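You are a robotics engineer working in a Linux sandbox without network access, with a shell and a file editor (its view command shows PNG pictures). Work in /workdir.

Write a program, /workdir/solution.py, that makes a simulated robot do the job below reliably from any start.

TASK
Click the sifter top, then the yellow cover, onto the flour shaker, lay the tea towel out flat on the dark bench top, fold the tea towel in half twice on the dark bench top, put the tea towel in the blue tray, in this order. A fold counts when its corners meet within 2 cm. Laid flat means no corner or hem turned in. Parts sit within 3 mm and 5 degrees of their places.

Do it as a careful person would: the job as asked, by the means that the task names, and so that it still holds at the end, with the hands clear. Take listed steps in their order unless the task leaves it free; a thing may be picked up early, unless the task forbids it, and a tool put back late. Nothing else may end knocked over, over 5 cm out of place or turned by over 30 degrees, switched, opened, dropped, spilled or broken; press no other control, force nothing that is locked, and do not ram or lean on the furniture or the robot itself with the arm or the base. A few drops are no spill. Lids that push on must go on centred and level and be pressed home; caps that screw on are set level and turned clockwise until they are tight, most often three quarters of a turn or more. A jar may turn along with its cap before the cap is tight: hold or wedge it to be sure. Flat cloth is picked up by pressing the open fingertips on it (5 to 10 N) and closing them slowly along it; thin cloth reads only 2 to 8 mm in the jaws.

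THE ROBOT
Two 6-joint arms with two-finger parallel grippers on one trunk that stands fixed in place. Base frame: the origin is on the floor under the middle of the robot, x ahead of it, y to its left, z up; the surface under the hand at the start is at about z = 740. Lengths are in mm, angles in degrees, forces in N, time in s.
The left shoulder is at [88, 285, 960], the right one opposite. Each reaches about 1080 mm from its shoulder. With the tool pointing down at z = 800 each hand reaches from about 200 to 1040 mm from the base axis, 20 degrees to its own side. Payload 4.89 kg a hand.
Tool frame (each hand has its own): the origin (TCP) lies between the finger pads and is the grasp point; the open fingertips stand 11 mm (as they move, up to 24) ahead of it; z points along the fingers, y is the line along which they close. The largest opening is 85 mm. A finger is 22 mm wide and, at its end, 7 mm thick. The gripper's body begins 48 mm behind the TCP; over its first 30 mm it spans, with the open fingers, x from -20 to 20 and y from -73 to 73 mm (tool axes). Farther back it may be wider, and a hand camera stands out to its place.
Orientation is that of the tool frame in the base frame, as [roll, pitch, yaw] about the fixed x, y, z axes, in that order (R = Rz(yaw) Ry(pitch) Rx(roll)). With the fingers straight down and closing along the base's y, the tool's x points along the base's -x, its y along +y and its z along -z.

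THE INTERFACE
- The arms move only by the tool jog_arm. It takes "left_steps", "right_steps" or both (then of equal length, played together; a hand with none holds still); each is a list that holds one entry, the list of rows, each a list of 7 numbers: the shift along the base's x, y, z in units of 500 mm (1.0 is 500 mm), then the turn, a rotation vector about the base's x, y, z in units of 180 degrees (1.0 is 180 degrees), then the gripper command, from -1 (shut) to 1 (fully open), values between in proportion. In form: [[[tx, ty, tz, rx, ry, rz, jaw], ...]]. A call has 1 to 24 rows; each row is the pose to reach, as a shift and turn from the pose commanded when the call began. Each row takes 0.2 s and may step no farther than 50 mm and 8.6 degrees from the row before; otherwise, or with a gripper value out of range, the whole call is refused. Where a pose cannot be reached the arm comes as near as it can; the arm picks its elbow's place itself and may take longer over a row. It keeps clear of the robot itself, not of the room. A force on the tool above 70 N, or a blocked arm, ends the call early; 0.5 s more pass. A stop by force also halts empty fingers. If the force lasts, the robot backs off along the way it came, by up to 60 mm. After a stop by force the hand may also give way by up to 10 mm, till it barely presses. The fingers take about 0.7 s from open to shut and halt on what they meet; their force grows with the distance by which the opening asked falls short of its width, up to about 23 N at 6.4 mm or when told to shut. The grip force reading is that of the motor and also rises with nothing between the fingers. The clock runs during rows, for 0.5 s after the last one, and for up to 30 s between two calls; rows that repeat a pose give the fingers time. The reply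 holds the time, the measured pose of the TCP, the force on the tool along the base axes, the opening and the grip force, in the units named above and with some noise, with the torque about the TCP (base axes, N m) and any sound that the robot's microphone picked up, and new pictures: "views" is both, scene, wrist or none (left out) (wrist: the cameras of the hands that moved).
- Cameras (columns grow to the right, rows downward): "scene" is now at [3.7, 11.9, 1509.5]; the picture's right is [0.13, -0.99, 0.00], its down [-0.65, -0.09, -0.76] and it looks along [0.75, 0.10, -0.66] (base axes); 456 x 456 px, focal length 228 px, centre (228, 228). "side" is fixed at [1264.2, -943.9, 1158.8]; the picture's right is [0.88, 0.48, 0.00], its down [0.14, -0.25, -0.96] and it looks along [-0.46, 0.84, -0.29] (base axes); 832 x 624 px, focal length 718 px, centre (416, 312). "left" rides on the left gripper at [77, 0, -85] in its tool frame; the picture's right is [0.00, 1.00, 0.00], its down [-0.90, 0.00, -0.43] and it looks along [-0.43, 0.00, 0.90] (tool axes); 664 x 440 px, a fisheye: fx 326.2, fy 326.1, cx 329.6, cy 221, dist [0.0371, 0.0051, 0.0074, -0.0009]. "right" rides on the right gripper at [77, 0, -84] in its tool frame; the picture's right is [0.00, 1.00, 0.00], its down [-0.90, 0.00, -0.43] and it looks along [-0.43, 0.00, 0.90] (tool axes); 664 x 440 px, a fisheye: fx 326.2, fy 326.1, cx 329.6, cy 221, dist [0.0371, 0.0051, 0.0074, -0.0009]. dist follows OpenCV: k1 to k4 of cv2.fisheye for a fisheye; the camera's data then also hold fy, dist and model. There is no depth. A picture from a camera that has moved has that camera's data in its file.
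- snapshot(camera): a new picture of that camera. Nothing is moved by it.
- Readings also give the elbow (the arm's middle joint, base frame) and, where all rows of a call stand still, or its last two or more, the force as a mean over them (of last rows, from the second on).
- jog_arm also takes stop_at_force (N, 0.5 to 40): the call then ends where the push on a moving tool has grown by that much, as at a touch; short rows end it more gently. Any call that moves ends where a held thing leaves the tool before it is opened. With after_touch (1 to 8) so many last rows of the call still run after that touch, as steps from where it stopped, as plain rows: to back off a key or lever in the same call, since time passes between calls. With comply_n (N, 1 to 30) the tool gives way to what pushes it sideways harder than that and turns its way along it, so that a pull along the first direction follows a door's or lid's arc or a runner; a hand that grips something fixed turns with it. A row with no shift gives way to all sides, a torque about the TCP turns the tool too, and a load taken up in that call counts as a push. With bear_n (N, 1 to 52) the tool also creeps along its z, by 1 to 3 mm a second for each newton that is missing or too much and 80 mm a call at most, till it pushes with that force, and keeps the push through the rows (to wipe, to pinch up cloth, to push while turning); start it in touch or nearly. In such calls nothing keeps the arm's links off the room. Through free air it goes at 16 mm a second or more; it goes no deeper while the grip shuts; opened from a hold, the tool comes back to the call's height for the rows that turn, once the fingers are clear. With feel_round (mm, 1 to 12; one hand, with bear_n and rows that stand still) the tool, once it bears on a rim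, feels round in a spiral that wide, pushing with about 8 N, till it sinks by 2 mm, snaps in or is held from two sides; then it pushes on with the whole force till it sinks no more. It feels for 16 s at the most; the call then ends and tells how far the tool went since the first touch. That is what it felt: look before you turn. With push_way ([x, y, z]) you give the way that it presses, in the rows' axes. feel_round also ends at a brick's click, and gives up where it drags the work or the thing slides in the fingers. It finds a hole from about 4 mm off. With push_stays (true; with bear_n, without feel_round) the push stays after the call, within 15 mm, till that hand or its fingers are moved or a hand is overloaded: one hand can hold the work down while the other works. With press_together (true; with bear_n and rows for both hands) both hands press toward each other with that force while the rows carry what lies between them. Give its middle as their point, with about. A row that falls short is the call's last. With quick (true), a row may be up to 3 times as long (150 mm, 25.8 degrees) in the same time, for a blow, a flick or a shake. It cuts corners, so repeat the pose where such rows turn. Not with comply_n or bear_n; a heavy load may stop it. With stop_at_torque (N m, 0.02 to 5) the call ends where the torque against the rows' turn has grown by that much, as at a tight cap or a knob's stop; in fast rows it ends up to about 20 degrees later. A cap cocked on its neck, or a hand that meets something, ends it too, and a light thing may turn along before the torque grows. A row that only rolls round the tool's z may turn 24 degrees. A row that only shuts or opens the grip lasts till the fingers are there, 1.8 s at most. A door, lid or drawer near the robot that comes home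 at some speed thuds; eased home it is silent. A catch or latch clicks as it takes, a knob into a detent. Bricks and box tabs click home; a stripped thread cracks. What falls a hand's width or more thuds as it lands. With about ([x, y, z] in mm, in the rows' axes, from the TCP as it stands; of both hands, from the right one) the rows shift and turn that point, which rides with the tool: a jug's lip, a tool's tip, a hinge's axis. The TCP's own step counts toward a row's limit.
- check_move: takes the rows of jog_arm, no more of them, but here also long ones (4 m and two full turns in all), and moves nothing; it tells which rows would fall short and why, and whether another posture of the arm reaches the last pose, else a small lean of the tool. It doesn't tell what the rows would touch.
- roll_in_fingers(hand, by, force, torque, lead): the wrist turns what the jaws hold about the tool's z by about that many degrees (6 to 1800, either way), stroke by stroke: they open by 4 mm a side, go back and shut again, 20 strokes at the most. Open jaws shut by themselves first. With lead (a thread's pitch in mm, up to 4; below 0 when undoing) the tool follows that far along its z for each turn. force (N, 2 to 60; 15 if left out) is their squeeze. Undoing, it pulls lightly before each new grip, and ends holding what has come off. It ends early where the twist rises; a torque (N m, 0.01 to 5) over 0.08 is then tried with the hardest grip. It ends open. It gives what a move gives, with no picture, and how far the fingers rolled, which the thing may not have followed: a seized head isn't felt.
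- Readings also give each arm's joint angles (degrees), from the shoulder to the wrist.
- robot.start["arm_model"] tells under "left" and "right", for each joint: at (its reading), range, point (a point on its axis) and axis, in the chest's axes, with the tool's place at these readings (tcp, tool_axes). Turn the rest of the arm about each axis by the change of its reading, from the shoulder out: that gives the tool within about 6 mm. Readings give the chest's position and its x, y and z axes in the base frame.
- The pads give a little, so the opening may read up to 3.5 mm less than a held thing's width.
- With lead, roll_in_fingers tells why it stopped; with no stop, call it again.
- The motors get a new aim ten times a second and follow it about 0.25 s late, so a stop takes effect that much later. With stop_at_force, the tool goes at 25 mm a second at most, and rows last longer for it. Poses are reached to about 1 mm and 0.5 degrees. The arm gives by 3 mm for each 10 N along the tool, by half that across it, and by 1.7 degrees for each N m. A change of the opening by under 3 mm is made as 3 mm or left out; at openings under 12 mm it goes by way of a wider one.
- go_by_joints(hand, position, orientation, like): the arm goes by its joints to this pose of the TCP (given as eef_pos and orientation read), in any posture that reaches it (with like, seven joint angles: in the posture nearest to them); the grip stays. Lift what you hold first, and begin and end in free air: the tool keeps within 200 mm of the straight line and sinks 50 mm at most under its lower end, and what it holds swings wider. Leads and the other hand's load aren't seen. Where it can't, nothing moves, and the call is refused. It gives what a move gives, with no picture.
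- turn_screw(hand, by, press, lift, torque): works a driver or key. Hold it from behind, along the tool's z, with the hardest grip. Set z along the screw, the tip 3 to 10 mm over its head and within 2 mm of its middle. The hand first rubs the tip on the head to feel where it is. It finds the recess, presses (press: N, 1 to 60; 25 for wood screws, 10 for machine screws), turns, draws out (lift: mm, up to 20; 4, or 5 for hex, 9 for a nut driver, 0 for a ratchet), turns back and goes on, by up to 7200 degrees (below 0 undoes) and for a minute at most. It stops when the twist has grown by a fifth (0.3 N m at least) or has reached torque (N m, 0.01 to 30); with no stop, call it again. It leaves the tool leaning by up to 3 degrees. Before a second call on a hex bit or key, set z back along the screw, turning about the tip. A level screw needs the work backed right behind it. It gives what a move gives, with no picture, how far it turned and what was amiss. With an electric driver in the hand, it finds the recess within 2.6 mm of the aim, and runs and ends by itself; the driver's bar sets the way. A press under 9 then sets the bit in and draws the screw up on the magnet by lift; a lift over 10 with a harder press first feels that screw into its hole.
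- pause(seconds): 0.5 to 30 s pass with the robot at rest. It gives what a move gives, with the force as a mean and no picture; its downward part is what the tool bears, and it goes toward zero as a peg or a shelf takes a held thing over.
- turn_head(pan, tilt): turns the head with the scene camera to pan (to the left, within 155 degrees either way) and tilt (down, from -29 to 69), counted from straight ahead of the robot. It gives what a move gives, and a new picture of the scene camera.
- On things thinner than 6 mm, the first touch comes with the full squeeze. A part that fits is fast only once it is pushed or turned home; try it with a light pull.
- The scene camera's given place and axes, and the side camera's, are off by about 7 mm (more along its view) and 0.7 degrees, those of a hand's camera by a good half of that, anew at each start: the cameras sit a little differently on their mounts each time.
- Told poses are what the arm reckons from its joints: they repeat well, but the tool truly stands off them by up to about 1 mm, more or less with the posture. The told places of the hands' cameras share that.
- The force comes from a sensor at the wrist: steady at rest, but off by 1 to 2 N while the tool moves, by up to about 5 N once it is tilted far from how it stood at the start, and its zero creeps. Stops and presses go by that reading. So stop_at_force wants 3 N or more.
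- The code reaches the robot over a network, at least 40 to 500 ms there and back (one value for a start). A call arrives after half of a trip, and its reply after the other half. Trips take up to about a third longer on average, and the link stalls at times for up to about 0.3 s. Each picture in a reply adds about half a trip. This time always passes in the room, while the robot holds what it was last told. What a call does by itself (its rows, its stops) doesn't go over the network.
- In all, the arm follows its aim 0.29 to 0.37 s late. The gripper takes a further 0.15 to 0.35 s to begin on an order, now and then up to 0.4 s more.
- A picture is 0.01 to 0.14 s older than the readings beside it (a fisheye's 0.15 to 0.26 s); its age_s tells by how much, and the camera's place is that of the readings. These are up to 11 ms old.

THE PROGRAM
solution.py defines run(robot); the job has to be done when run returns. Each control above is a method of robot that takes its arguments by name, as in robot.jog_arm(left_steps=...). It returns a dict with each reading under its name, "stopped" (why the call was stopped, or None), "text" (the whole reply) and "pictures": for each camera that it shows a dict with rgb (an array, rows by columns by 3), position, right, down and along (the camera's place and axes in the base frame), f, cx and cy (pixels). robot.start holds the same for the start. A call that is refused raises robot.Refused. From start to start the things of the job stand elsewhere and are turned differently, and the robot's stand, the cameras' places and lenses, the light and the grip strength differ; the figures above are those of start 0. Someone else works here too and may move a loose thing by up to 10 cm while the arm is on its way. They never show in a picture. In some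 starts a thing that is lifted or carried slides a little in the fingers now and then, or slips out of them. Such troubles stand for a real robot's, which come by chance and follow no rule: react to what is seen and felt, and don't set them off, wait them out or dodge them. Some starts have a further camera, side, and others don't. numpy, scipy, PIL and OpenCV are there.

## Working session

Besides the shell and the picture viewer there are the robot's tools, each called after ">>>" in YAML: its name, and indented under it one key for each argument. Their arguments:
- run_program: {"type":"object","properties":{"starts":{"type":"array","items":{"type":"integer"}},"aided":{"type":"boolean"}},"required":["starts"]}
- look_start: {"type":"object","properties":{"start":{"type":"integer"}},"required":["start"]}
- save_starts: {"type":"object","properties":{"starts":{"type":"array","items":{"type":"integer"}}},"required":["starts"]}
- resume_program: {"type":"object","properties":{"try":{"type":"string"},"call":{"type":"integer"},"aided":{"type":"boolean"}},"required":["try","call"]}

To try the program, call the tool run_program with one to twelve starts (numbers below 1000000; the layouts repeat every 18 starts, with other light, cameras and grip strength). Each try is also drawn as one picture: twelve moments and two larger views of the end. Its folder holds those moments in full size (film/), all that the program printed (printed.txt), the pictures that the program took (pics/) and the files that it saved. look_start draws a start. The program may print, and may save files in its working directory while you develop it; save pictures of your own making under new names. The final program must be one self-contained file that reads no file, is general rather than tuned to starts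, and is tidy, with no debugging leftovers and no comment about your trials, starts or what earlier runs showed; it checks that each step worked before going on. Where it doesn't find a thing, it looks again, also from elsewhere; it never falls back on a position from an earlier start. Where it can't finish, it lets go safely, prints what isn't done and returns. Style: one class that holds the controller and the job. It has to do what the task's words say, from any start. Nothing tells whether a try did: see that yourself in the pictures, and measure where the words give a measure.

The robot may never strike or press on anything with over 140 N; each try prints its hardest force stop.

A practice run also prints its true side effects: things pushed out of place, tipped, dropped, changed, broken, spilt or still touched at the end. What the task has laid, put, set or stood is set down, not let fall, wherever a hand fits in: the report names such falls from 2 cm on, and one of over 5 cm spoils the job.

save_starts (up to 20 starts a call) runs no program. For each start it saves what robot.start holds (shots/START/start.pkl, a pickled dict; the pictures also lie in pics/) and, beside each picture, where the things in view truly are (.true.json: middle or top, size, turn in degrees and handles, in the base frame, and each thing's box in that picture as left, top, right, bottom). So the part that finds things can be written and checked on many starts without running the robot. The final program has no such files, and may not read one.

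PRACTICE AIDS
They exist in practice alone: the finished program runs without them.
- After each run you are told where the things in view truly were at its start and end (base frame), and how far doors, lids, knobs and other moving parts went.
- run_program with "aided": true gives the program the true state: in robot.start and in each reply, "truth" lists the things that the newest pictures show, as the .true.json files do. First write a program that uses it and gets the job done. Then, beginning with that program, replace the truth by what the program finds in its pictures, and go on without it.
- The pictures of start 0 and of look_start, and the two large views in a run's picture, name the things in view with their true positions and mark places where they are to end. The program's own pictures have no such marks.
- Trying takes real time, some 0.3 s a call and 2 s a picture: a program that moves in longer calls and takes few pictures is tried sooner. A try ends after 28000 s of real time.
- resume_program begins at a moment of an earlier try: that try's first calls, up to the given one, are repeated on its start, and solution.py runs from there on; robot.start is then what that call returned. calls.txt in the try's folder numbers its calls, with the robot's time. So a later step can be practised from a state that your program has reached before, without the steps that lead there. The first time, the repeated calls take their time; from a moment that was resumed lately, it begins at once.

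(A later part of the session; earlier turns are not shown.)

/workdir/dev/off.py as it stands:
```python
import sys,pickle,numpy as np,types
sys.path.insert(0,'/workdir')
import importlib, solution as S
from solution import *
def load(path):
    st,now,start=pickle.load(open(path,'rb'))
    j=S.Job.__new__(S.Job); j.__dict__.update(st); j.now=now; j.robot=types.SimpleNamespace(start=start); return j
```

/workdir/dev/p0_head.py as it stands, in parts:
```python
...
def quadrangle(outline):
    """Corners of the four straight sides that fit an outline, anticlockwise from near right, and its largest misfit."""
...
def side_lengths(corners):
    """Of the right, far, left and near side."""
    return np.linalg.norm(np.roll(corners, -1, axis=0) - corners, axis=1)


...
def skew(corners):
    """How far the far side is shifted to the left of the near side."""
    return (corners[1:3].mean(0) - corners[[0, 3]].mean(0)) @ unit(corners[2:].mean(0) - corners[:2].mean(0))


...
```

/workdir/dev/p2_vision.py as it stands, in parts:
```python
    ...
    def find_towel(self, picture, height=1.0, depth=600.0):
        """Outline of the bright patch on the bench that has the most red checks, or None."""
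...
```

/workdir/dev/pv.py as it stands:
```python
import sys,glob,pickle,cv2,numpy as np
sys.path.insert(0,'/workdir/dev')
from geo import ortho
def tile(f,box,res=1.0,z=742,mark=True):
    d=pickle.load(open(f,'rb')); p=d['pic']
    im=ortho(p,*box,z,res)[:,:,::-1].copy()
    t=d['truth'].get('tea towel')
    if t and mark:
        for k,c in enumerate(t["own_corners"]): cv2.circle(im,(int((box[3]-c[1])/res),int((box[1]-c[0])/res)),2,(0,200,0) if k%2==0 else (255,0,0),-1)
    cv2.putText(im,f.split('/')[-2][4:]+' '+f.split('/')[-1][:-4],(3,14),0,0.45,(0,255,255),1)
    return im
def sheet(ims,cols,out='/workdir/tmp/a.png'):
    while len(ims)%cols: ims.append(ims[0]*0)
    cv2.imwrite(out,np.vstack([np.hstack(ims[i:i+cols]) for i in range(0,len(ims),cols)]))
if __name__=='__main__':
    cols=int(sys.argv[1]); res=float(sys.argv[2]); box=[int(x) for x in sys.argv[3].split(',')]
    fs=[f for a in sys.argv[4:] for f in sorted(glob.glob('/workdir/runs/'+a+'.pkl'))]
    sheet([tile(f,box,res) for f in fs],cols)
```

```bash
cd /workdir/dev; cat nn.py; python3 nn.py 060 | cut -c1-1500; ls ../runs | tr '\n' ' '
```

```text
import sys,glob,re
run=sys.argv[1]
for d in sorted(glob.glob(f'/workdir/runs/{run}_*'),key=lambda d:int(d.split('start')[1])):
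    out=[]
    for l in open(d+'/notes.txt').read().splitlines():
        if l.startswith('CHECKPOINT'):
            w=l.split()
            if w[1]=='end': out.append('END '+w[4]+' r'+w[6])
            continue
        m=re.match(r'(.*?) #(\d+) t(\d+) ?(.*)',l)
        if not m: out.append(l.strip()[:90]); continue
        tag,n,t,rest=m.groups(); op=re.search(r'open ([\d.]+)',rest); val=rest.split('|')[0].strip()
        if tag=='pinch': continue
        if tag=='trail': out.append(f'T#{n}:{val}')
        elif tag=='laid': out.append(f'laid#{n}:{val}')
        elif tag=='stretch':
            if int(val.split()[0])>8: out.append('str'+val.replace(' ',',').replace('False','-').replace('True','taut'))
        elif tag=='turned': out.append(f'TURN#{n}:{val}')
        elif tag=='slack': out.append('slack')
        elif tag=='hem': out.append('hem'+val.replace(' ',','))
        elif tag in('look','tray'):
            full=op and (float(op.group(1))>0.9 or not val.startswith('None') or (out and out[-1].startswith(('L0','L1'))))
            k='L'+val.split()[0].replace('None','') if tag=='look' else 'TRAY'
            out.append(f'{k}#{n}'+(f'({op.group(1)[1:] if op.group(1)<"1" else "1"}' if op else '(')+(' '+' '.join(val.split()[1 if tag=='look' else 0:])+re.sub(r'.*top (\d+)',r' h\1',rest).replace(', ',',').replace('sides ','').replace('gaps ','g') if full else '')+')')
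        else: out.append('!'+tag[:46]+'#'+n)
    print(d.split('start')[1]+':',' '.join(out))
37: L#70(.19) slack T#82:382 T#96:394 !stopped in row 8 (right hand): the held thing #100 L#105(.35) T#117:433 T#131:413 str103,taut,424 L#150(.45) T#161:390 T#175:421 !again#180 str96,taut,432 L#201(.51) hem7,-1 str38,taut,337 laid#221:346 L#224(.69) hem5,-1 str19,taut,364 laid#244:403 L#247(.80) hem6,1 str23,taut,358 L#266(.88) hem1,-1 laid#284:435 L0#293(1 [315,433,315,436] 4 1 h9 [312 432 313 435]) L1#309(.51 [435,156,426,156] 7 -9 h15 g[3,11,432,435,436,439]) !end#315 !end#326 L2#334(.27 [221,160,214,155] 6 0 h17 g[3,3,4,9,12,12]) !end#341 TRAY#353(.26 [217,157,211,162] 6 h21 g[2,3,5,8,9,10]) END t=844 r2715
38: L#59(.17) T#70:413 !the jaws caught no cloth#78 L#83(.32) T#95:445 !the jaws caught no cloth#100 L#105(.43) T#117:488 str27,-,485 L#135(.59) hem8,-1 slack laid#154:175 L#157(.53) T#168:445 slack !again#174 str69,-,485 L#194(.38) T#205:462 str58,taut,467 L#224(.51) slack T#236:469 slack !again#242 str44,-,485 L#262(.57) slack slack T#275:457 !again#280 str60,-,485 L#300(.54)
39: L#59(.19) T#70:411 slack T#85:421 str95,taut,421 L#104(.47) T#115:430 T#129:435 str79,taut,466 L#148(.29) T#159:391 T#173:404 str104,taut,397 L#192(.82) hem4,-1 laid#210:437 L0#219(1 [316,433,313,438] 6 3 h9 [315 428 314 434]) L1#235(.50 [444,151,430,159] 13 10 h16 g[6,8,433,434,436,437]) !end#241 !end#252 L2#260(.25 [215,159,214,156] 2 -5 h17 g[2,5,6,6,7,7]) !end#267 TRAY#279(.26 [216,159,213,161] 6 h21 g[3,5,5,7,8,8]) END t=648 r2110
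40: L#62(.17) T#73:417 T#87:451 str55,taut,469 L#107(.57) hem6,-1 laid#125:438 L0#134(.98 [312,431,315,436] 5 -8 h9 [308 435 314 425]) L#143(.96 [301,432,309,426] 6 9 h8 [309 428 315 430]) TURN#152:300 str122,taut,373 laid#173:436 L#182(1 [315,415,314,433] 12 3 h10 [312 427 313 435]) hem4,-1 laid#200:436 L0#209(1 [315,434,315,437] 4 -3 h7 [311 428 315 438]) L#225(.53 [447,167,436,154] 20 1 h21 g[14,27,422,434,438,450]) T#236:452 !again#241 str63,taut,477 L#262(.56) T#273:440 str73,taut,462 L#292(.54)
41: L#59(.20) T#69:418 slack slack T#85:406 str111,taut,425 L#104(.49) hem7,-1 str47,taut,351 laid#124:434 L#133(.99 [308,422,311,433] 4 8 h12 [315 416 310 432]) hem4,-1 slack laid#152:434 L0#161(.99 [310,428,311,435] 5 6 h12 [314 426 306 436]) L0#170(.98 [306,429,307,430] 5 -5 h10 [315 433 308 433]) L1#186(.51 [433,157,428,153] 8 -2 h15 g[2,7,435,436,436,437]) !end#192 !end#203 L2#211(.26 [217,158,218,160] 5 2 h18 g[1,4,5,6,7,7]) !end#218 TRAY#230(.27 [220,159,215,159] 5 h21 g[2,2,3,5,6,7]) END t=502 r1624
42: L#59(.19) T#70:343 T#84:458 str55,taut,461 L#103(.54) hem14,-1 slack str51,taut,312 laid#124:386 L#127(.40) slack T#139:452 str60,-,485 L#157(.58) T#168:473 str39,-,485 L#186(.57) T#197:451 str68,-,485 L#215(.54) hem6,-1 str21,-,382 laid#234:452 L0#243(1 [313,429,313,438] 7 -2 h9 [313 435 311 425]) L1#259(.49 [436,153,428,155] 7 5 h14 g[5,7,431,432,436,437]) !end#265 !end#276 L2#284(.26 [217,157,214,157] 2 -1 h14 g[3,7,7,7,9,10]) !end#291 TRAY#303(.26 [217,159,214,160] 3 h18 g[3,5,6,7,8,9]) END t=718 r2296
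44: ![958. 710. 896.] is out of the left hand's rea#21 ![958. 710. 896.] is out of the left hand's rea#23 ![958. 710. 896.] is out of the left hand's rea#25 ![958. 710. 896.] is out of the left hand's rea#27 ![958. 710. 896.] is out of the left hand's rea#29 END t=44 r76
47: L#49(.19) T#60:405 T#74:441 str71,taut,454 L#93(.42) hem6,1 L#110(.44) slack slack T#131:461 str54,taut,472 L#150(.51) hem15,1 slack slack str59,taut,323 L#171(.48) slack T#183:430 T#197:402 str108,taut,440 L#216(.59) hem2,-1 laid#234:433 L0#243(1 [314,434,313,434] 6 6 h12 [313 435 302 422]) L0#252(.98 [308,433,308,429] 4 -2 h10 [313 432 306 432]) L1#268(.51 [441,154,429,156] 6 8 h16 g[1,11,435,435,436,436]) !end#274 !end#285 L2#293(.26 [218,158,211,156] 4 -2 h17 g[2,5,6,10,11,12]) !end#300 TRAY#312(.26 [220,161,211,161] 8 h21 g[2,7,7,11,11,12]) END t=664 r2336
49: L#59(.18) T#70:443 str77,taut,444 L#89(.43) slack T#101:453 !again#106 str71,taut,453 L#127(.46) hem15,-1 slack str52,taut,344 laid#148:390 L#151(.76) hem7,1 L#168(.92 [293,436,295,420] 18 -12 h29 [274 415 254 425]) TURN#177:271 str151,taut,236 laid#197:429 L#206(.85) hem3,1 str26,taut,360 L#225(.88) hem1,-1 laid#243:438 L#252(.94 [277,430,325,442] 29 7 h22 [231 425 282 394]) hem3,-1 laid#270:439 L#279(.95 [281,433,327,439] 27 10 h28 [223 423 287 397]) T#290:484 str30,-,485 L#308(.56)
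50: L#59(.18) T#70:423 T#84:451 str64,taut,465 L#103(.56) hem7,-1 laid#121:406 L0#130(.98 [313,429,315,432] 4 -8 h11 [308 433 316 429]) L0#139(.98 [308,428,306,430] 4 7 h10 [313 431 314 431]) L#155(.50 [432,154,415,158] 8 3 h14 g[1,8,434,435,437,438]) T#166:428 T#180:458 slack slack !again#195 slack str63,taut,471 L#217(.48) hem10,-1 str37,taut,313 laid#237:7995 L#240(.52) hem10,-1 slack str41,taut,292 laid#261:1203 L#264(.41) !stopped in row 5 (left hand): the held thing l#268 L#273(.43) hem10,-1 slack str36,taut,347 laid#294:2623 L#297(.38)
51: L#72(.19) T#83:416 slack T#98:443 slack slack !again#105 str72,taut,464 L#126(.55) hem8,-1 !stopped in row 5 (right hand): the held thing #131 L#136(.53) hem8,-1 slack slack str34,taut,365 laid#166:426 L#175(.98 [311,433,312,428] 10 6 h11 [309 417 309 430]) TURN#184:324 str98,-,382 laid#204:442 L#213(.97 [309,407,313,416] 17 7 h14 [308 431 274 392]) TURN#222:360 slack str62,-,378 laid#242:438 L#251(.98 [310,429,314,437] 16 6 h12 [304 416 307 436])
52: L#49(.19) T#60:385 T#74:371 str145,taut,388 L#93(.55) T#104:414 T#118:394 !again#123 str126,taut,375 L#144(.36) T#155:407 !again#163 T#176:444 !the jaws caught no cloth#181 L#186(.45) T#198:421 T#212:442 str75,taut,461 L#231(.55)
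002_start0 003_start0 004_start0 005_start0 006_start0 007_start0 008_start1 008_start10 008_start15 008_start4 008_start7 008_start8 009_start0 009_start1 009_start2 009_start3 009_start4 009_start5 009_start6 009_start7 009_start8 010_start10 010_start11 010_start12 010_start13 010_start14 010_start15 010_start16 010_start17 010_start9 011_start0 011_start1 011_start14 011_start15 011_start17 011_start4 012_start0 012_start13 012_start15 012_start17 012_start4 012_start8 013_start0 013_start1 013_start13 013_start17 013_start2 013_start8 014_start1 014_start3 014_start5 014_start8 015_start0 016_start0 016_start1 016_start13 016_start15 016_start17 016_start2 016_start4 016_start8 017_start0 017_start10 017_start11 017_start12 017_start13 017_start2 017_start3 017_start5 017_start6 017_start7 017_start8 017_start9 018_start0 019_start0 020_start0 021_start0 022_start0 023_start0 024_start0 025_start0 026_start0 027_start0 028_start0 029_start0 030_start0 031_start0 032_start0 033_start0 034_start0 035_start7 036_start7 037_start7 038_start19 038_start21 038_start22 038_start23 038_start25 038_start27 038_start30 038_start31 038_start32 038_start33 038_start34 038_start35 039_start0 040_start0 041_start0 042_start0 043_start0 044_start0 045_start0 046_start0 047_start0 048_start0 049_start0 050_start0 051_start0 052_start0 053_start0 054_start0 055_start0 056_start0 057_start0 058_start0 059_start0 060_start37 060_start38 060_start39 060_start40 060_start41 060_start42 060_start44 060_start47 060_start49 060_start50 060_start51 060_start52 
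```

```bash
cd /workdir/dev; cat > drapes.py <<'E'
import glob,re,pickle,numpy as np
def drapes(runs=('038','060')):
    out=[]
    for run in runs:
        for d in sorted(glob.glob(f'/workdir/runs/{run}_*')):
            L=open(d+'/notes.txt').read().splitlines()
            state=None;span=None
            for l in L:
                if l.startswith('trail'): state='t'; span=None
                elif l.startswith('stretch') and state=='t': span=l.split()[3:6]
                elif l.startswith('look') and state=='t':
                    n=int(l.split()[1][1:]); fs=glob.glob(f'{d}/{n:03d}_l_look*.pkl')
                    if fs and (span or run<'060'): out.append((fs[0],span))
                    state=None
                elif l.startswith(('the','stopped')): state=None
    return out
if __name__=='__main__':
    import sys,cv2
    from pv import tile,sheet
    D=drapes(sys.argv[1].split(',')); print(len(D))
    a,b=int(sys.argv[2]),int(sys.argv[3]); ims=[]
    for f,s in D[a:b]:
        y0=pickle.load(open(f,'rb'))['state']['tray'][:,1].max(); y0=int(max(y0+28,-70))
        im=tile(f,[560,1010,y0-30,y0+570],1.5)
        cv2.putText(im,str(s),(3,28),0,0.45,(0,255,255),1); ims.append(im)
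    sheet(ims,4)
E
python3 drapes.py 060 0 16; cp ../tmp/a.png ../tmp/a1.png; python3 drapes.py 060 16 32; python3 drapes.py 038 0 1 >/dev/null; python3 drapes.py 060 16 32
```

```text
30
30
30
```

View /workdir/tmp/a1.png

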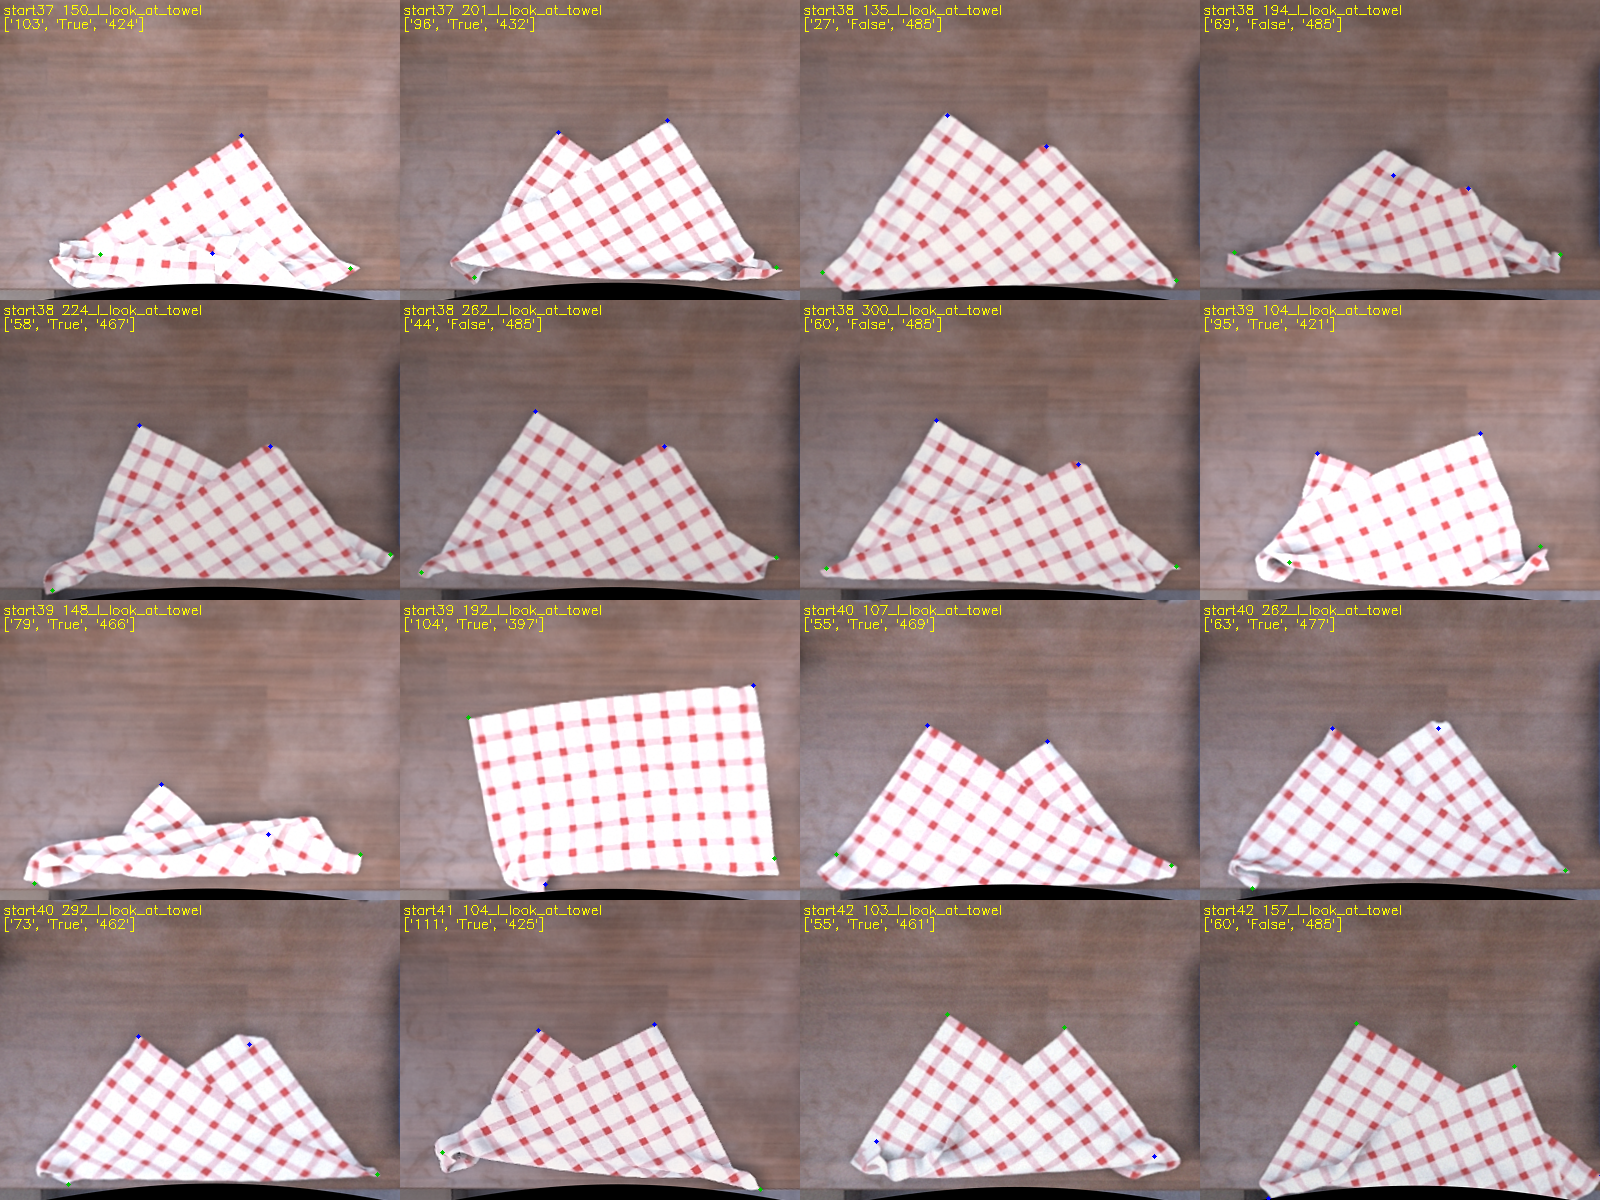

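View /workdir/tmp/a.png

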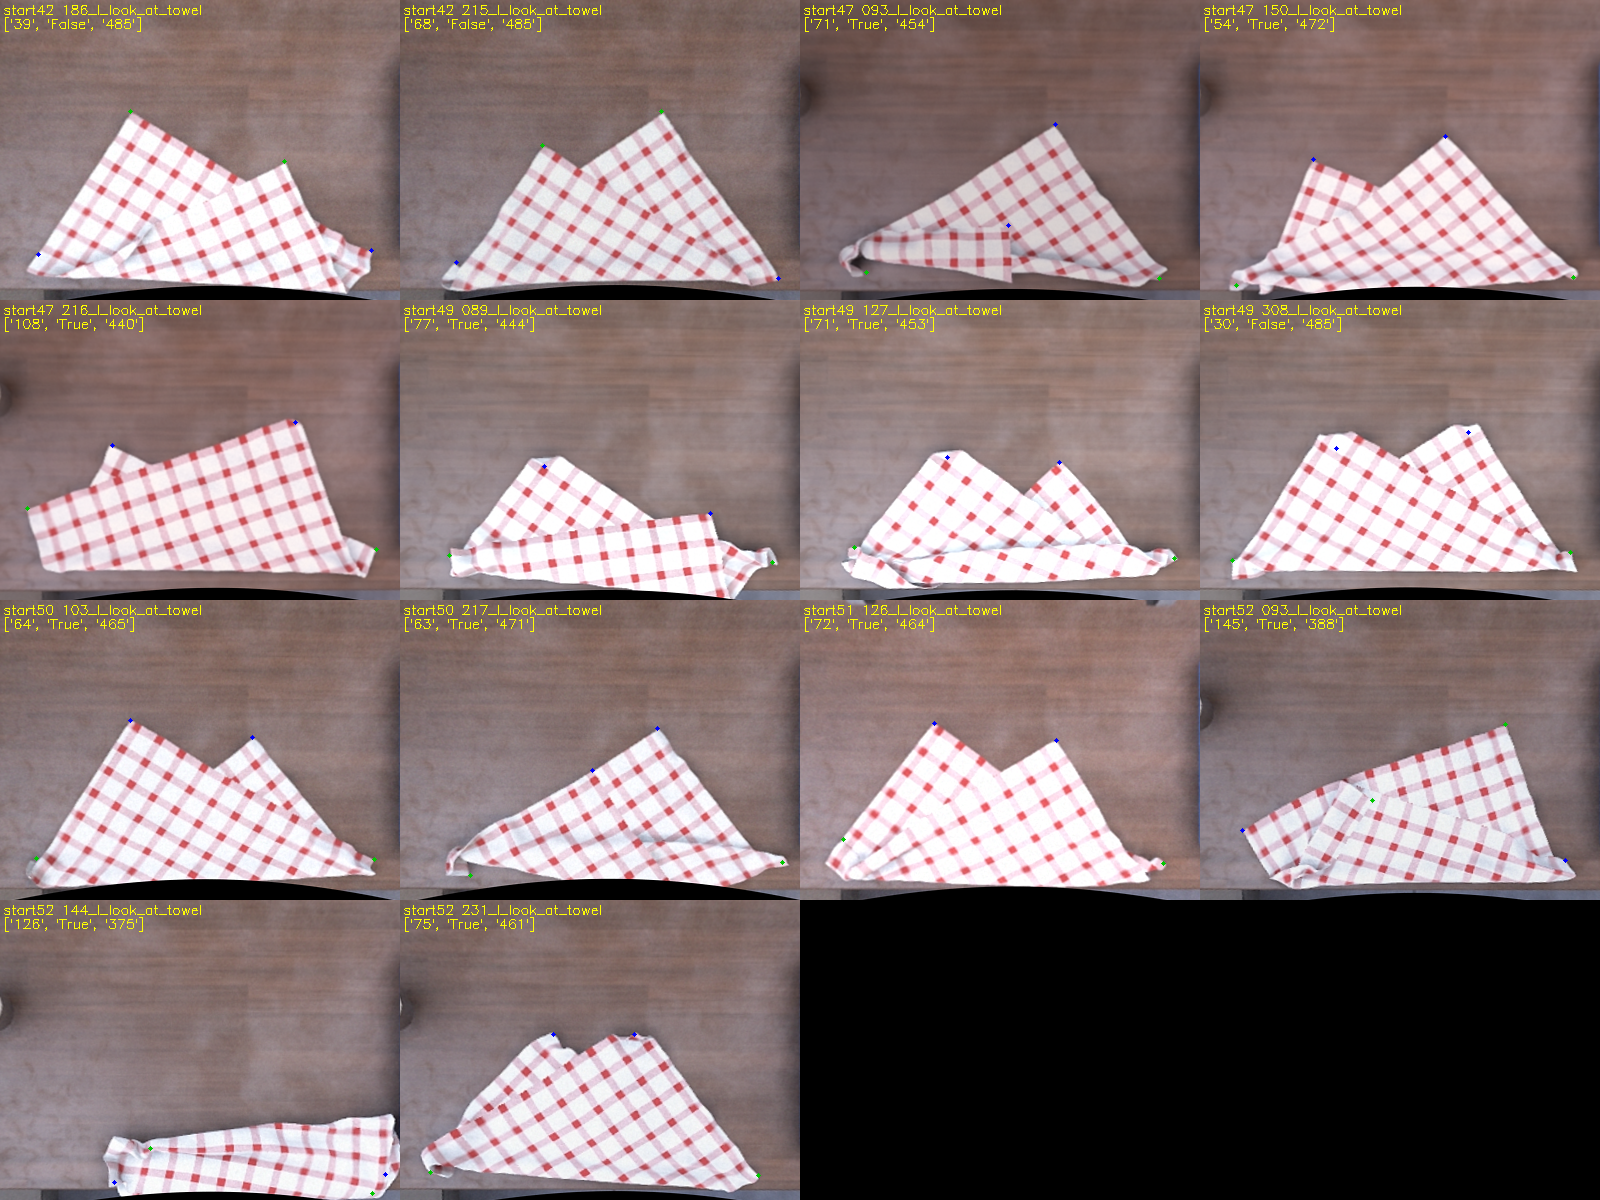

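```bash
cd /workdir/dev; python3 pv.py 4 1.5 560,1010,-100,500 '060_start49/151*' '060_start49/168*' '060_start49/177*' '060_start49/206*' '060_start49/225*' '060_start49/252*' '060_start49/279*' '060_start51/175*' '060_start51/184*' '060_start51/213*' '060_start51/251*' '060_start40/143*' '060_start40/152*' '060_start40/182*' '060_start41/133*' '060_start37/224*'  '060_start37/247*' '060_start37/266*' '060_start38/157*' '060_start50/240*'
```

```text
(no output)
```

View /workdir/tmp/a.png

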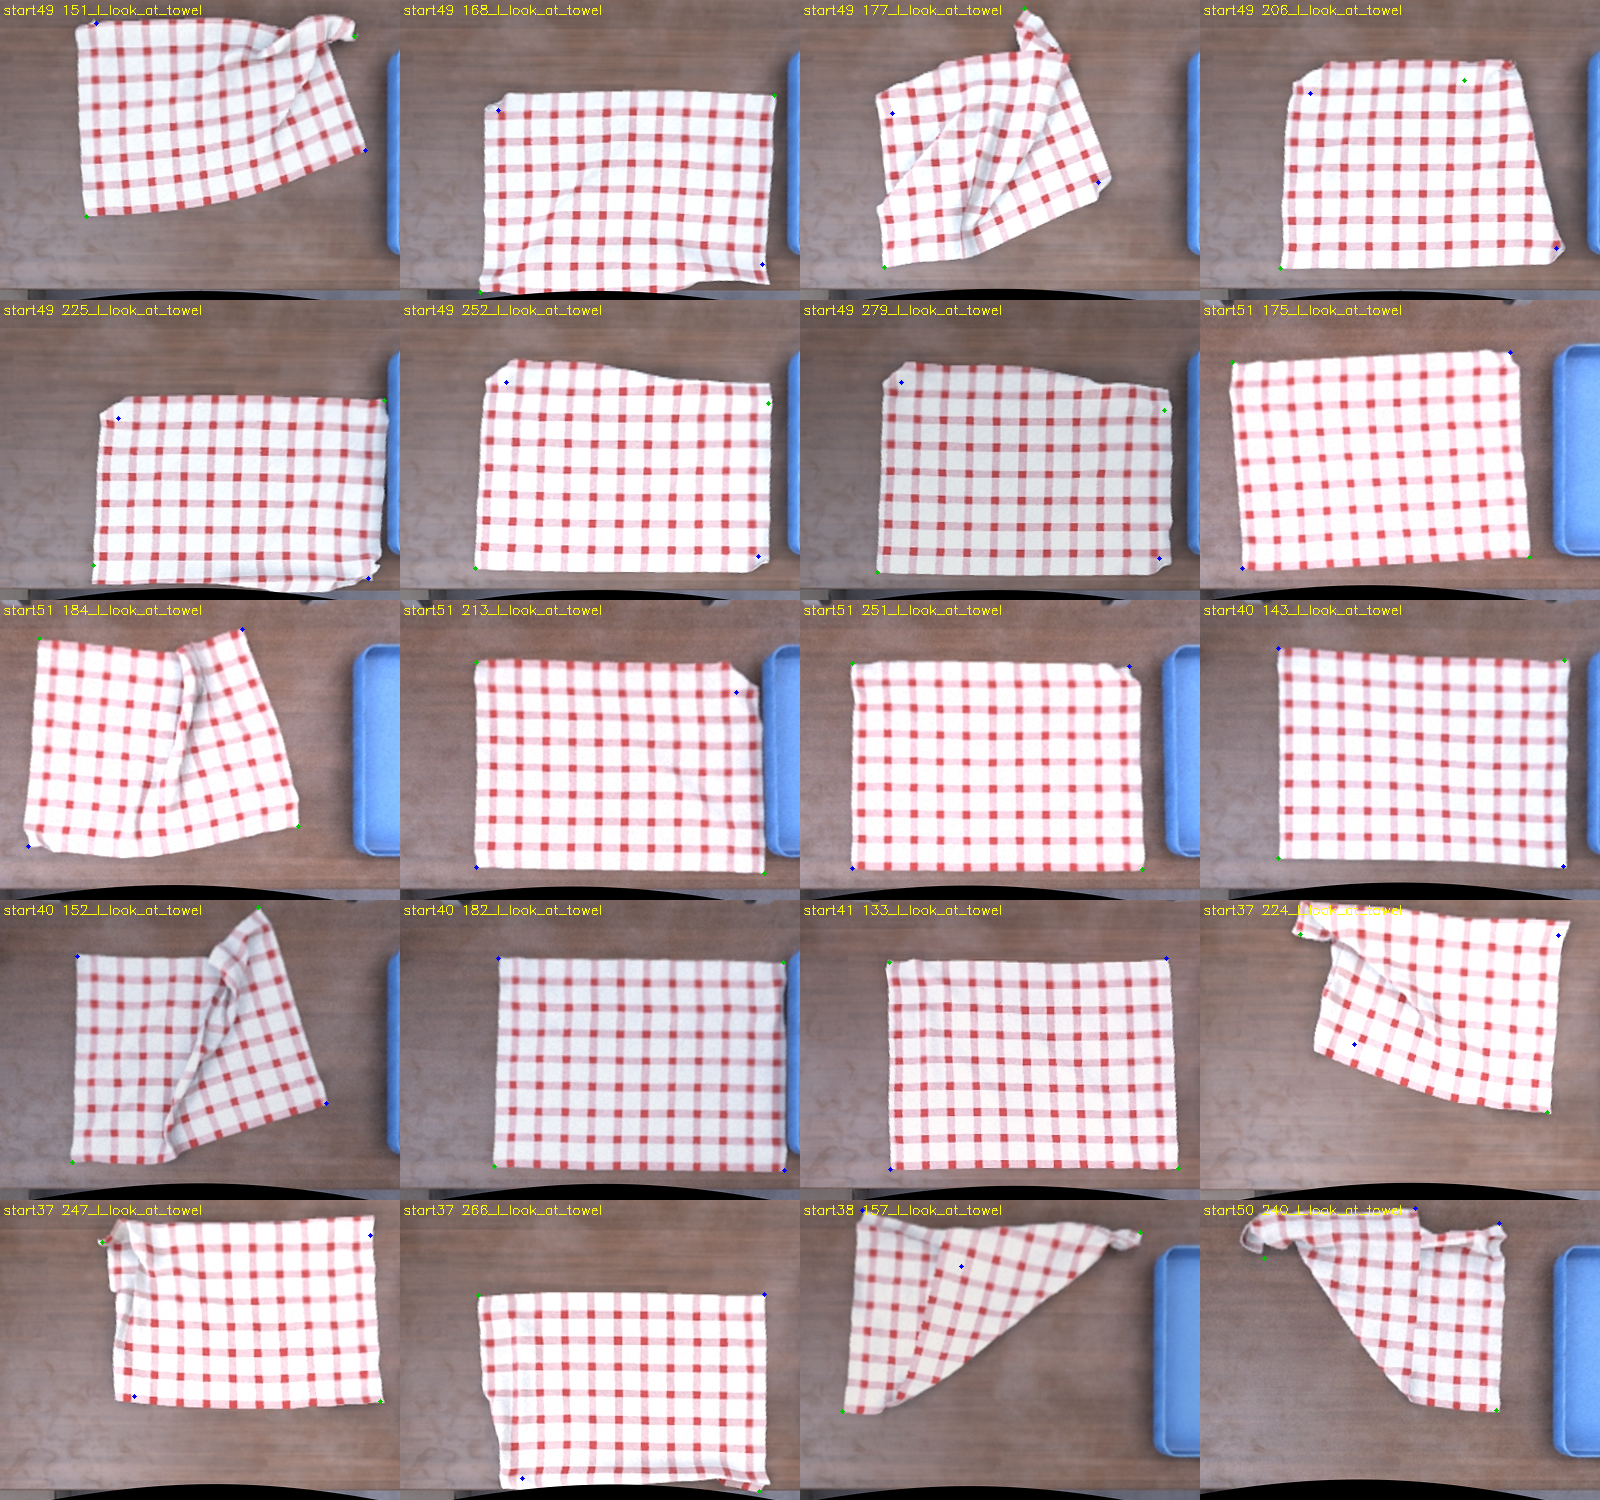

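```bash
cd /workdir/dev; cat > ears.py <<'E'
import glob,pickle,sys,numpy as np
from off import *
for run in sys.argv[1:]:
  for d in sorted(glob.glob(f'/workdir/runs/{run}_*')):
    try: j=load(glob.glob(d+'/cp_stage3.pkl')[0])
    except Exception: continue
    for f in sorted(glob.glob(d+'/*_l_look_at_towel.pkl')):
        D=pickle.load(open(f,'rb')); t=D['truth'].get('tea towel')
        if not t or t['lies_open']<0.84: continue
        o=j.find_towel(D['pic']); c,m=quadrangle(o)
        g=np.linalg.norm(c[:,None]-o,axis=2).min(1); T=np.array(t['own_corners'])
        idx=[np.linalg.norm(T[:,:2]-k,axis=1).argmin() for k in c]
        print(d.split('/')[-1][:3]+'_'+d.split('start')[1],f.split('/')[-1][:3],'%.2f'%t['lies_open'],side_lengths(c).astype(int),'m%d sk%d'%(m,skew(c)),' '.join('%s:g%d,d%d,z%d'%(n,g[i],np.linalg.norm(T[k,:2]-c[i]),T[k,2]-740) for i,(n,k) in enumerate(zip(('NR','FR','FL','NL'),idx))))
E
python3 ears.py 038 060
```

```text
038_19 134 0.87 [284 420 281 437] m33 sk2 NR:g3,d1,z1 FR:g1,d2,z1 FL:g33,d74,z1 NL:g8,d6,z1
038_19 142 0.96 [315 416 309 442] m16 sk-12 NR:g0,d2,z1 FR:g1,d1,z3 FL:g16,d47,z1 NL:g9,d9,z1
038_19 162 0.89 [287 415 290 443] m11 sk-2 NR:g4,d2,z1 FR:g3,d6,z2 FL:g9,d50,z1 NL:g8,d7,z1
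038_19 170 0.98 [313 420 313 443] m19 sk-3 NR:g3,d0,z1 FR:g5,d5,z3 FL:g19,d52,z1 NL:g7,d6,z1
038_19 198 0.97 [303 427 317 438] m13 sk9 NR:g6,d3,z3 FR:g13,d9,z1 FL:g8,d8,z1 NL:g5,d3,z3
038_19 206 1.00 [318 434 315 437] m4 sk3 NR:g4,d2,z3 FR:g4,d5,z2 FL:g4,d4,z1 NL:g2,d1,z4
038_22 186 0.88 [290 425 288 435] m9 sk3 NR:g6,d6,z1 FR:g2,d17,z1 FL:g1,d1,z1 NL:g5,d4,z1
038_22 194 0.98 [315 430 314 437] m4 sk5 NR:g3,d3,z1 FR:g0,d2,z3 FL:g1,d3,z1 NL:g2,d1,z1
038_23 118 0.87 [258 396 333 415] m20 sk-11 NR:g10,d21,z11 FR:g1,d17,z42 FL:g5,d3,z1 NL:g20,d18,z1
038_23 126 0.89 [259 412 322 411] m21 sk-30 NR:g0,d20,z10 FR:g3,d19,z1 FL:g2,d1,z1 NL:g12,d8,z1
038_23 143 0.94 [292 439 283 422] m9 sk-4 NR:g7,d16,z1 FR:g8,d7,z1 FL:g2,d4,z1 NL:g7,d13,z1
038_23 181 0.87 [308 415 246 446] m15 sk-31 NR:g5,d4,z1 FR:g9,d11,z1 FL:g9,d11,z13 NL:g8,d6,z1
038_23 198 0.89 [283 434 279 431] m8 sk5 NR:g3,d28,z2 FR:g3,d4,z1 FL:g5,d9,z7 NL:g5,d17,z1
038_25 133 0.92 [290 392 325 439] m17 sk19 NR:g13,d10,z1 FR:g5,d23,z31 FL:g11,d14,z1 NL:g17,d16,z1
038_25 141 0.99 [314 433 316 433] m11 sk2 NR:g4,d1,z1 FR:g1,d2,z8 FL:g7,d7,z1 NL:g11,d10,z1
038_25 159 0.99 [316 430 311 435] m12 sk-1 NR:g5,d2,z1 FR:g3,d5,z8 FL:g6,d5,z1 NL:g12,d12,z1
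038_25 167 1.00 [314 437 315 432] m11 sk-1 NR:g4,d1,z1 FR:g1,d7,z10 FL:g4,d5,z1 NL:g11,d11,z1
038_25 185 0.98 [308 429 314 437] m11 sk2 NR:g5,d2,z1 FR:g7,d18,z7 FL:g7,d7,z1 NL:g11,d10,z1
038_25 193 0.99 [316 434 316 435] m11 sk0 NR:g3,d0,z1 FR:g8,d18,z6 FL:g5,d5,z1 NL:g11,d9,z1
038_25 211 0.99 [313 431 313 436] m16 sk0 NR:g4,d1,z1 FR:g16,d11,z1 FL:g7,d7,z1 NL:g11,d10,z1
038_25 219 1.00 [317 435 315 436] m12 sk0 NR:g3,d1,z1 FR:g11,d10,z1 FL:g6,d5,z1 NL:g12,d11,z1
038_25 237 0.95 [291 430 321 438] m27 sk13 NR:g6,d3,z1 FR:g27,d36,z1 FL:g11,d9,z1 NL:g11,d10,z1
038_25 245 0.99 [315 438 314 438] m11 sk2 NR:g4,d1,z1 FR:g11,d11,z1 FL:g6,d4,z1 NL:g11,d12,z1
038_25 263 0.98 [308 431 314 437] m10 sk6 NR:g6,d3,z1 FR:g3,d5,z1 FL:g7,d7,z1 NL:g10,d10,z1
038_25 271 1.00 [314 436 317 433] m10 sk0 NR:g3,d1,z1 FR:g5,d3,z1 FL:g4,d5,z1 NL:g10,d11,z1
038_27 152 0.87 [282 439 282 412] m17 sk15 NR:g0,d24,z1 FR:g4,d3,z1 FL:g10,d8,z5 NL:g17,d47,z1
038_27 170 0.96 [310 426 295 432] m9 sk-3 NR:g6,d6,z1 FR:g7,d5,z1 FL:g1,d16,z1 NL:g5,d6,z1
038_27 178 0.98 [315 433 312 433] m6 sk2 NR:g4,d4,z1 FR:g6,d5,z1 FL:g1,d3,z1 NL:g2,d4,z1
038_30 146 0.87 [286 421 284 435] m10 sk2 NR:g6,d6,z1 FR:g1,d22,z3 FL:g4,d9,z1 NL:g8,d8,z1
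038_30 154 0.99 [309 432 315 436] m15 sk4 NR:g5,d4,z1 FR:g15,d20,z1 FL:g0,d3,z6 NL:g5,d6,z1
038_30 163 0.95 [315 435 310 396] m11 sk7 NR:g0,d5,z5 FR:g11,d8,z1 FL:g10,d7,z1 NL:g4,d15,z1
038_30 181 0.99 [309 429 316 433] m13 sk2 NR:g2,d3,z3 FR:g13,d4,z3 FL:g9,d7,z2 NL:g5,d5,z1
038_30 189 0.99 [314 435 314 435] m5 sk2 NR:g0,d1,z4 FR:g4,d3,z2 FL:g5,d1,z1 NL:g1,d2,z1
038_31 161 0.91 [314 378 290 442] m14 sk-7 NR:g10,d12,z6 FR:g3,d6,z3 FL:g8,d32,z1 NL:g14,d13,z1
038_31 169 0.98 [311 430 312 432] m6 sk8 NR:g1,d3,z5 FR:g2,d7,z4 FL:g6,d6,z1 NL:g4,d4,z1
038_33 196 0.85 [245 414 308 436] m17 sk18 NR:g11,d10,z4 FR:g1,d54,z1 FL:g5,d25,z1 NL:g6,d4,z1
038_33 204 0.96 [298 430 319 433] m20 sk6 NR:g2,d3,z5 FR:g15,d47,z1 FL:g20,d37,z1 NL:g2,d2,z1
038_33 242 0.92 [308 387 311 454] m28 sk32 NR:g28,d42,z8 FR:g2,d3,z1 FL:g12,d17,z13 NL:g1,d5,z1
038_33 261 0.89 [280 428 284 434] m10 sk3 NR:g0,d16,z1 FR:g0,d1,z6 FL:g8,d12,z9 NL:g2,d28,z1
038_34 128 0.85 [267 437 269 416] m16 sk-7 NR:g4,d29,z1 FR:g11,d6,z1 FL:g4,d1,z1 NL:g8,d13,z1
038_34 146 0.98 [310 429 312 432] m11 sk-3 NR:g11,d18,z10 FR:g11,d1,z1 FL:g2,d3,z1 NL:g3,d4,z1
038_34 154 1.00 [313 437 316 433] m3 sk-6 NR:g3,d9,z11 FR:g3,d4,z1 FL:g1,d2,z1 NL:g1,d3,z1
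038_35 200 0.91 [288 437 299 429] m17 sk-5 NR:g0,d28,z1 FR:g5,d8,z9 FL:g6,d5,z3 NL:g15,d34,z1
038_35 218 0.91 [295 433 282 436] m5 sk-6 NR:g2,d0,z1 FR:g3,d5,z4 FL:g0,d5,z3 NL:g4,d3,z1
038_35 226 1.00 [315 436 316 439] m5 sk0 NR:g2,d1,z1 FR:g5,d5,z1 FL:g4,d2,z2 NL:g2,d0,z1
060_37 266 0.88 [274 443 296 391] m15 sk23 NR:g3,d21,z1 FR:g2,d2,z1 FL:g15,d13,z1 NL:g4,d28,z1
060_37 284 0.89 [294 425 291 435] m17 sk3 NR:g7,d7,z5 FR:g14,d19,z1 FL:g14,d17,z1 NL:g6,d4,z5
060_37 293 1.00 [315 433 315 436] m3 sk1 NR:g3,d5,z4 FR:g2,d2,z1 FL:g2,d1,z1 NL:g3,d4,z4
060_39 210 0.97 [308 426 311 437] m11 sk4 NR:g6,d5,z1 FR:g11,d21,z1 FL:g8,d8,z1 NL:g4,d3,z1
060_39 219 1.00 [315 433 312 438] m5 sk3 NR:g5,d4,z1 FR:g1,d3,z1 FL:g3,d3,z1 NL:g1,d2,z1
060_40 125 0.92 [284 392 325 438] m21 sk-1 NR:g9,d10,z9 FR:g21,d29,z9 FL:g6,d3,z1 NL:g13,d12,z1
060_40 134 0.98 [312 430 315 435] m4 sk-8 NR:g2,d4,z8 FR:g1,d5,z9 FL:g3,d0,z1 NL:g3,d1,z1
060_40 143 0.96 [302 432 311 428] m5 sk8 NR:g2,d5,z8 FR:g1,d4,z7 FL:g0,d2,z1 NL:g0,d3,z1
060_40 182 1.00 [315 414 313 433] m11 sk2 NR:g0,d2,z1 FR:g3,d9,z1 FL:g0,d2,z4 NL:g3,d0,z4
060_40 200 0.97 [311 427 310 436] m29 sk-6 NR:g3,d2,z1 FR:g28,d6,z1 FL:g6,d6,z2 NL:g7,d6,z6
060_40 209 1.00 [315 434 315 436] m4 sk-2 NR:g2,d2,z1 FR:g2,d5,z1 FL:g2,d2,z5 NL:g2,d2,z4
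060_41 124 0.84 [286 393 281 433] m8 sk-2 NR:g5,d4,z1 FR:g1,d20,z1 FL:g4,d11,z17 NL:g8,d4,z1
060_41 133 0.99 [308 421 311 432] m3 sk7 NR:g0,d2,z1 FR:g2,d6,z1 FL:g1,d3,z12 NL:g2,d2,z1
060_41 152 0.89 [277 425 307 433] m17 sk15 NR:g2,d2,z1 FR:g2,d13,z1 FL:g17,d30,z1 NL:g4,d2,z1
060_41 161 0.99 [310 427 310 435] m5 sk6 NR:g2,d0,z1 FR:g3,d6,z1 FL:g3,d5,z3 NL:g3,d0,z1
060_41 170 0.98 [308 432 309 432] m4 sk-4 NR:g0,d2,z1 FR:g1,d4,z1 FL:g3,d4,z2 NL:g1,d2,z1
060_42 243 1.00 [313 429 313 437] m6 sk-2 NR:g0,d2,z2 FR:g0,d1,z5 FL:g6,d3,z1 NL:g3,d3,z3
060_47 234 0.94 [306 424 288 433] m20 sk3 NR:g5,d6,z1 FR:g20,d11,z12 FL:g1,d26,z1 NL:g4,d5,z1
060_47 243 1.00 [313 434 313 433] m6 sk6 NR:g1,d4,z1 FR:g6,d10,z12 FL:g3,d6,z2 NL:g2,d4,z1
060_47 252 0.98 [308 434 311 430] m4 sk-2 NR:g0,d1,z1 FR:g0,d2,z10 FL:g4,d4,z1 NL:g0,d0,z1
060_49 168 0.92 [292 435 295 419] m18 sk-12 NR:g3,d31,z1 FR:g7,d6,z1 FL:g18,d32,z19 NL:g1,d6,z1
060_49 206 0.85 [311 338 313 427] m30 sk25 NR:g15,d26,z20 FR:g5,d82,z1 FL:g30,d57,z2 NL:g4,d3,z1
060_49 225 0.88 [288 427 279 428] m22 sk-5 NR:g19,d23,z12 FR:g5,d3,z1 FL:g22,d44,z1 NL:g0,d22,z2
060_49 252 0.94 [276 430 324 442] m29 sk7 NR:g14,d27,z18 FR:g2,d24,z1 FL:g29,d51,z1 NL:g4,d3,z1
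060_49 279 0.95 [281 432 326 439] m26 sk10 NR:g15,d28,z11 FR:g6,d35,z1 FL:g26,d46,z1 NL:g3,d3,z1
060_50 121 0.87 [246 421 334 405] m24 sk-17 NR:g7,d32,z8 FR:g8,d12,z11 FL:g11,d10,z1 NL:g13,d12,z1
060_50 130 0.98 [313 429 314 432] m4 sk-8 NR:g3,d5,z8 FR:g3,d0,z1 FL:g2,d0,z1 NL:g3,d0,z1
060_50 139 0.98 [309 429 307 433] m3 sk6 NR:g2,d1,z10 FR:g2,d2,z1 FL:g1,d3,z1 NL:g1,d3,z1
060_51 175 0.98 [311 433 312 427] m10 sk6 NR:g1,d2,z1 FR:g10,d9,z1 FL:g6,d7,z1 NL:g5,d5,z4
060_51 213 0.97 [309 407 312 415] m17 sk7 NR:g0,d18,z1 FR:g16,d45,z1 FL:g5,d5,z1 NL:g2,d2,z1
060_51 242 0.94 [298 419 298 438] m28 sk4 NR:g7,d5,z1 FR:g23,d15,z1 FL:g2,d17,z4 NL:g7,d5,z1
060_51 251 0.98 [310 428 314 437] m15 sk6 NR:g4,d2,z1 FR:g15,d14,z1 FL:g5,d5,z1 NL:g3,d2,z1
```

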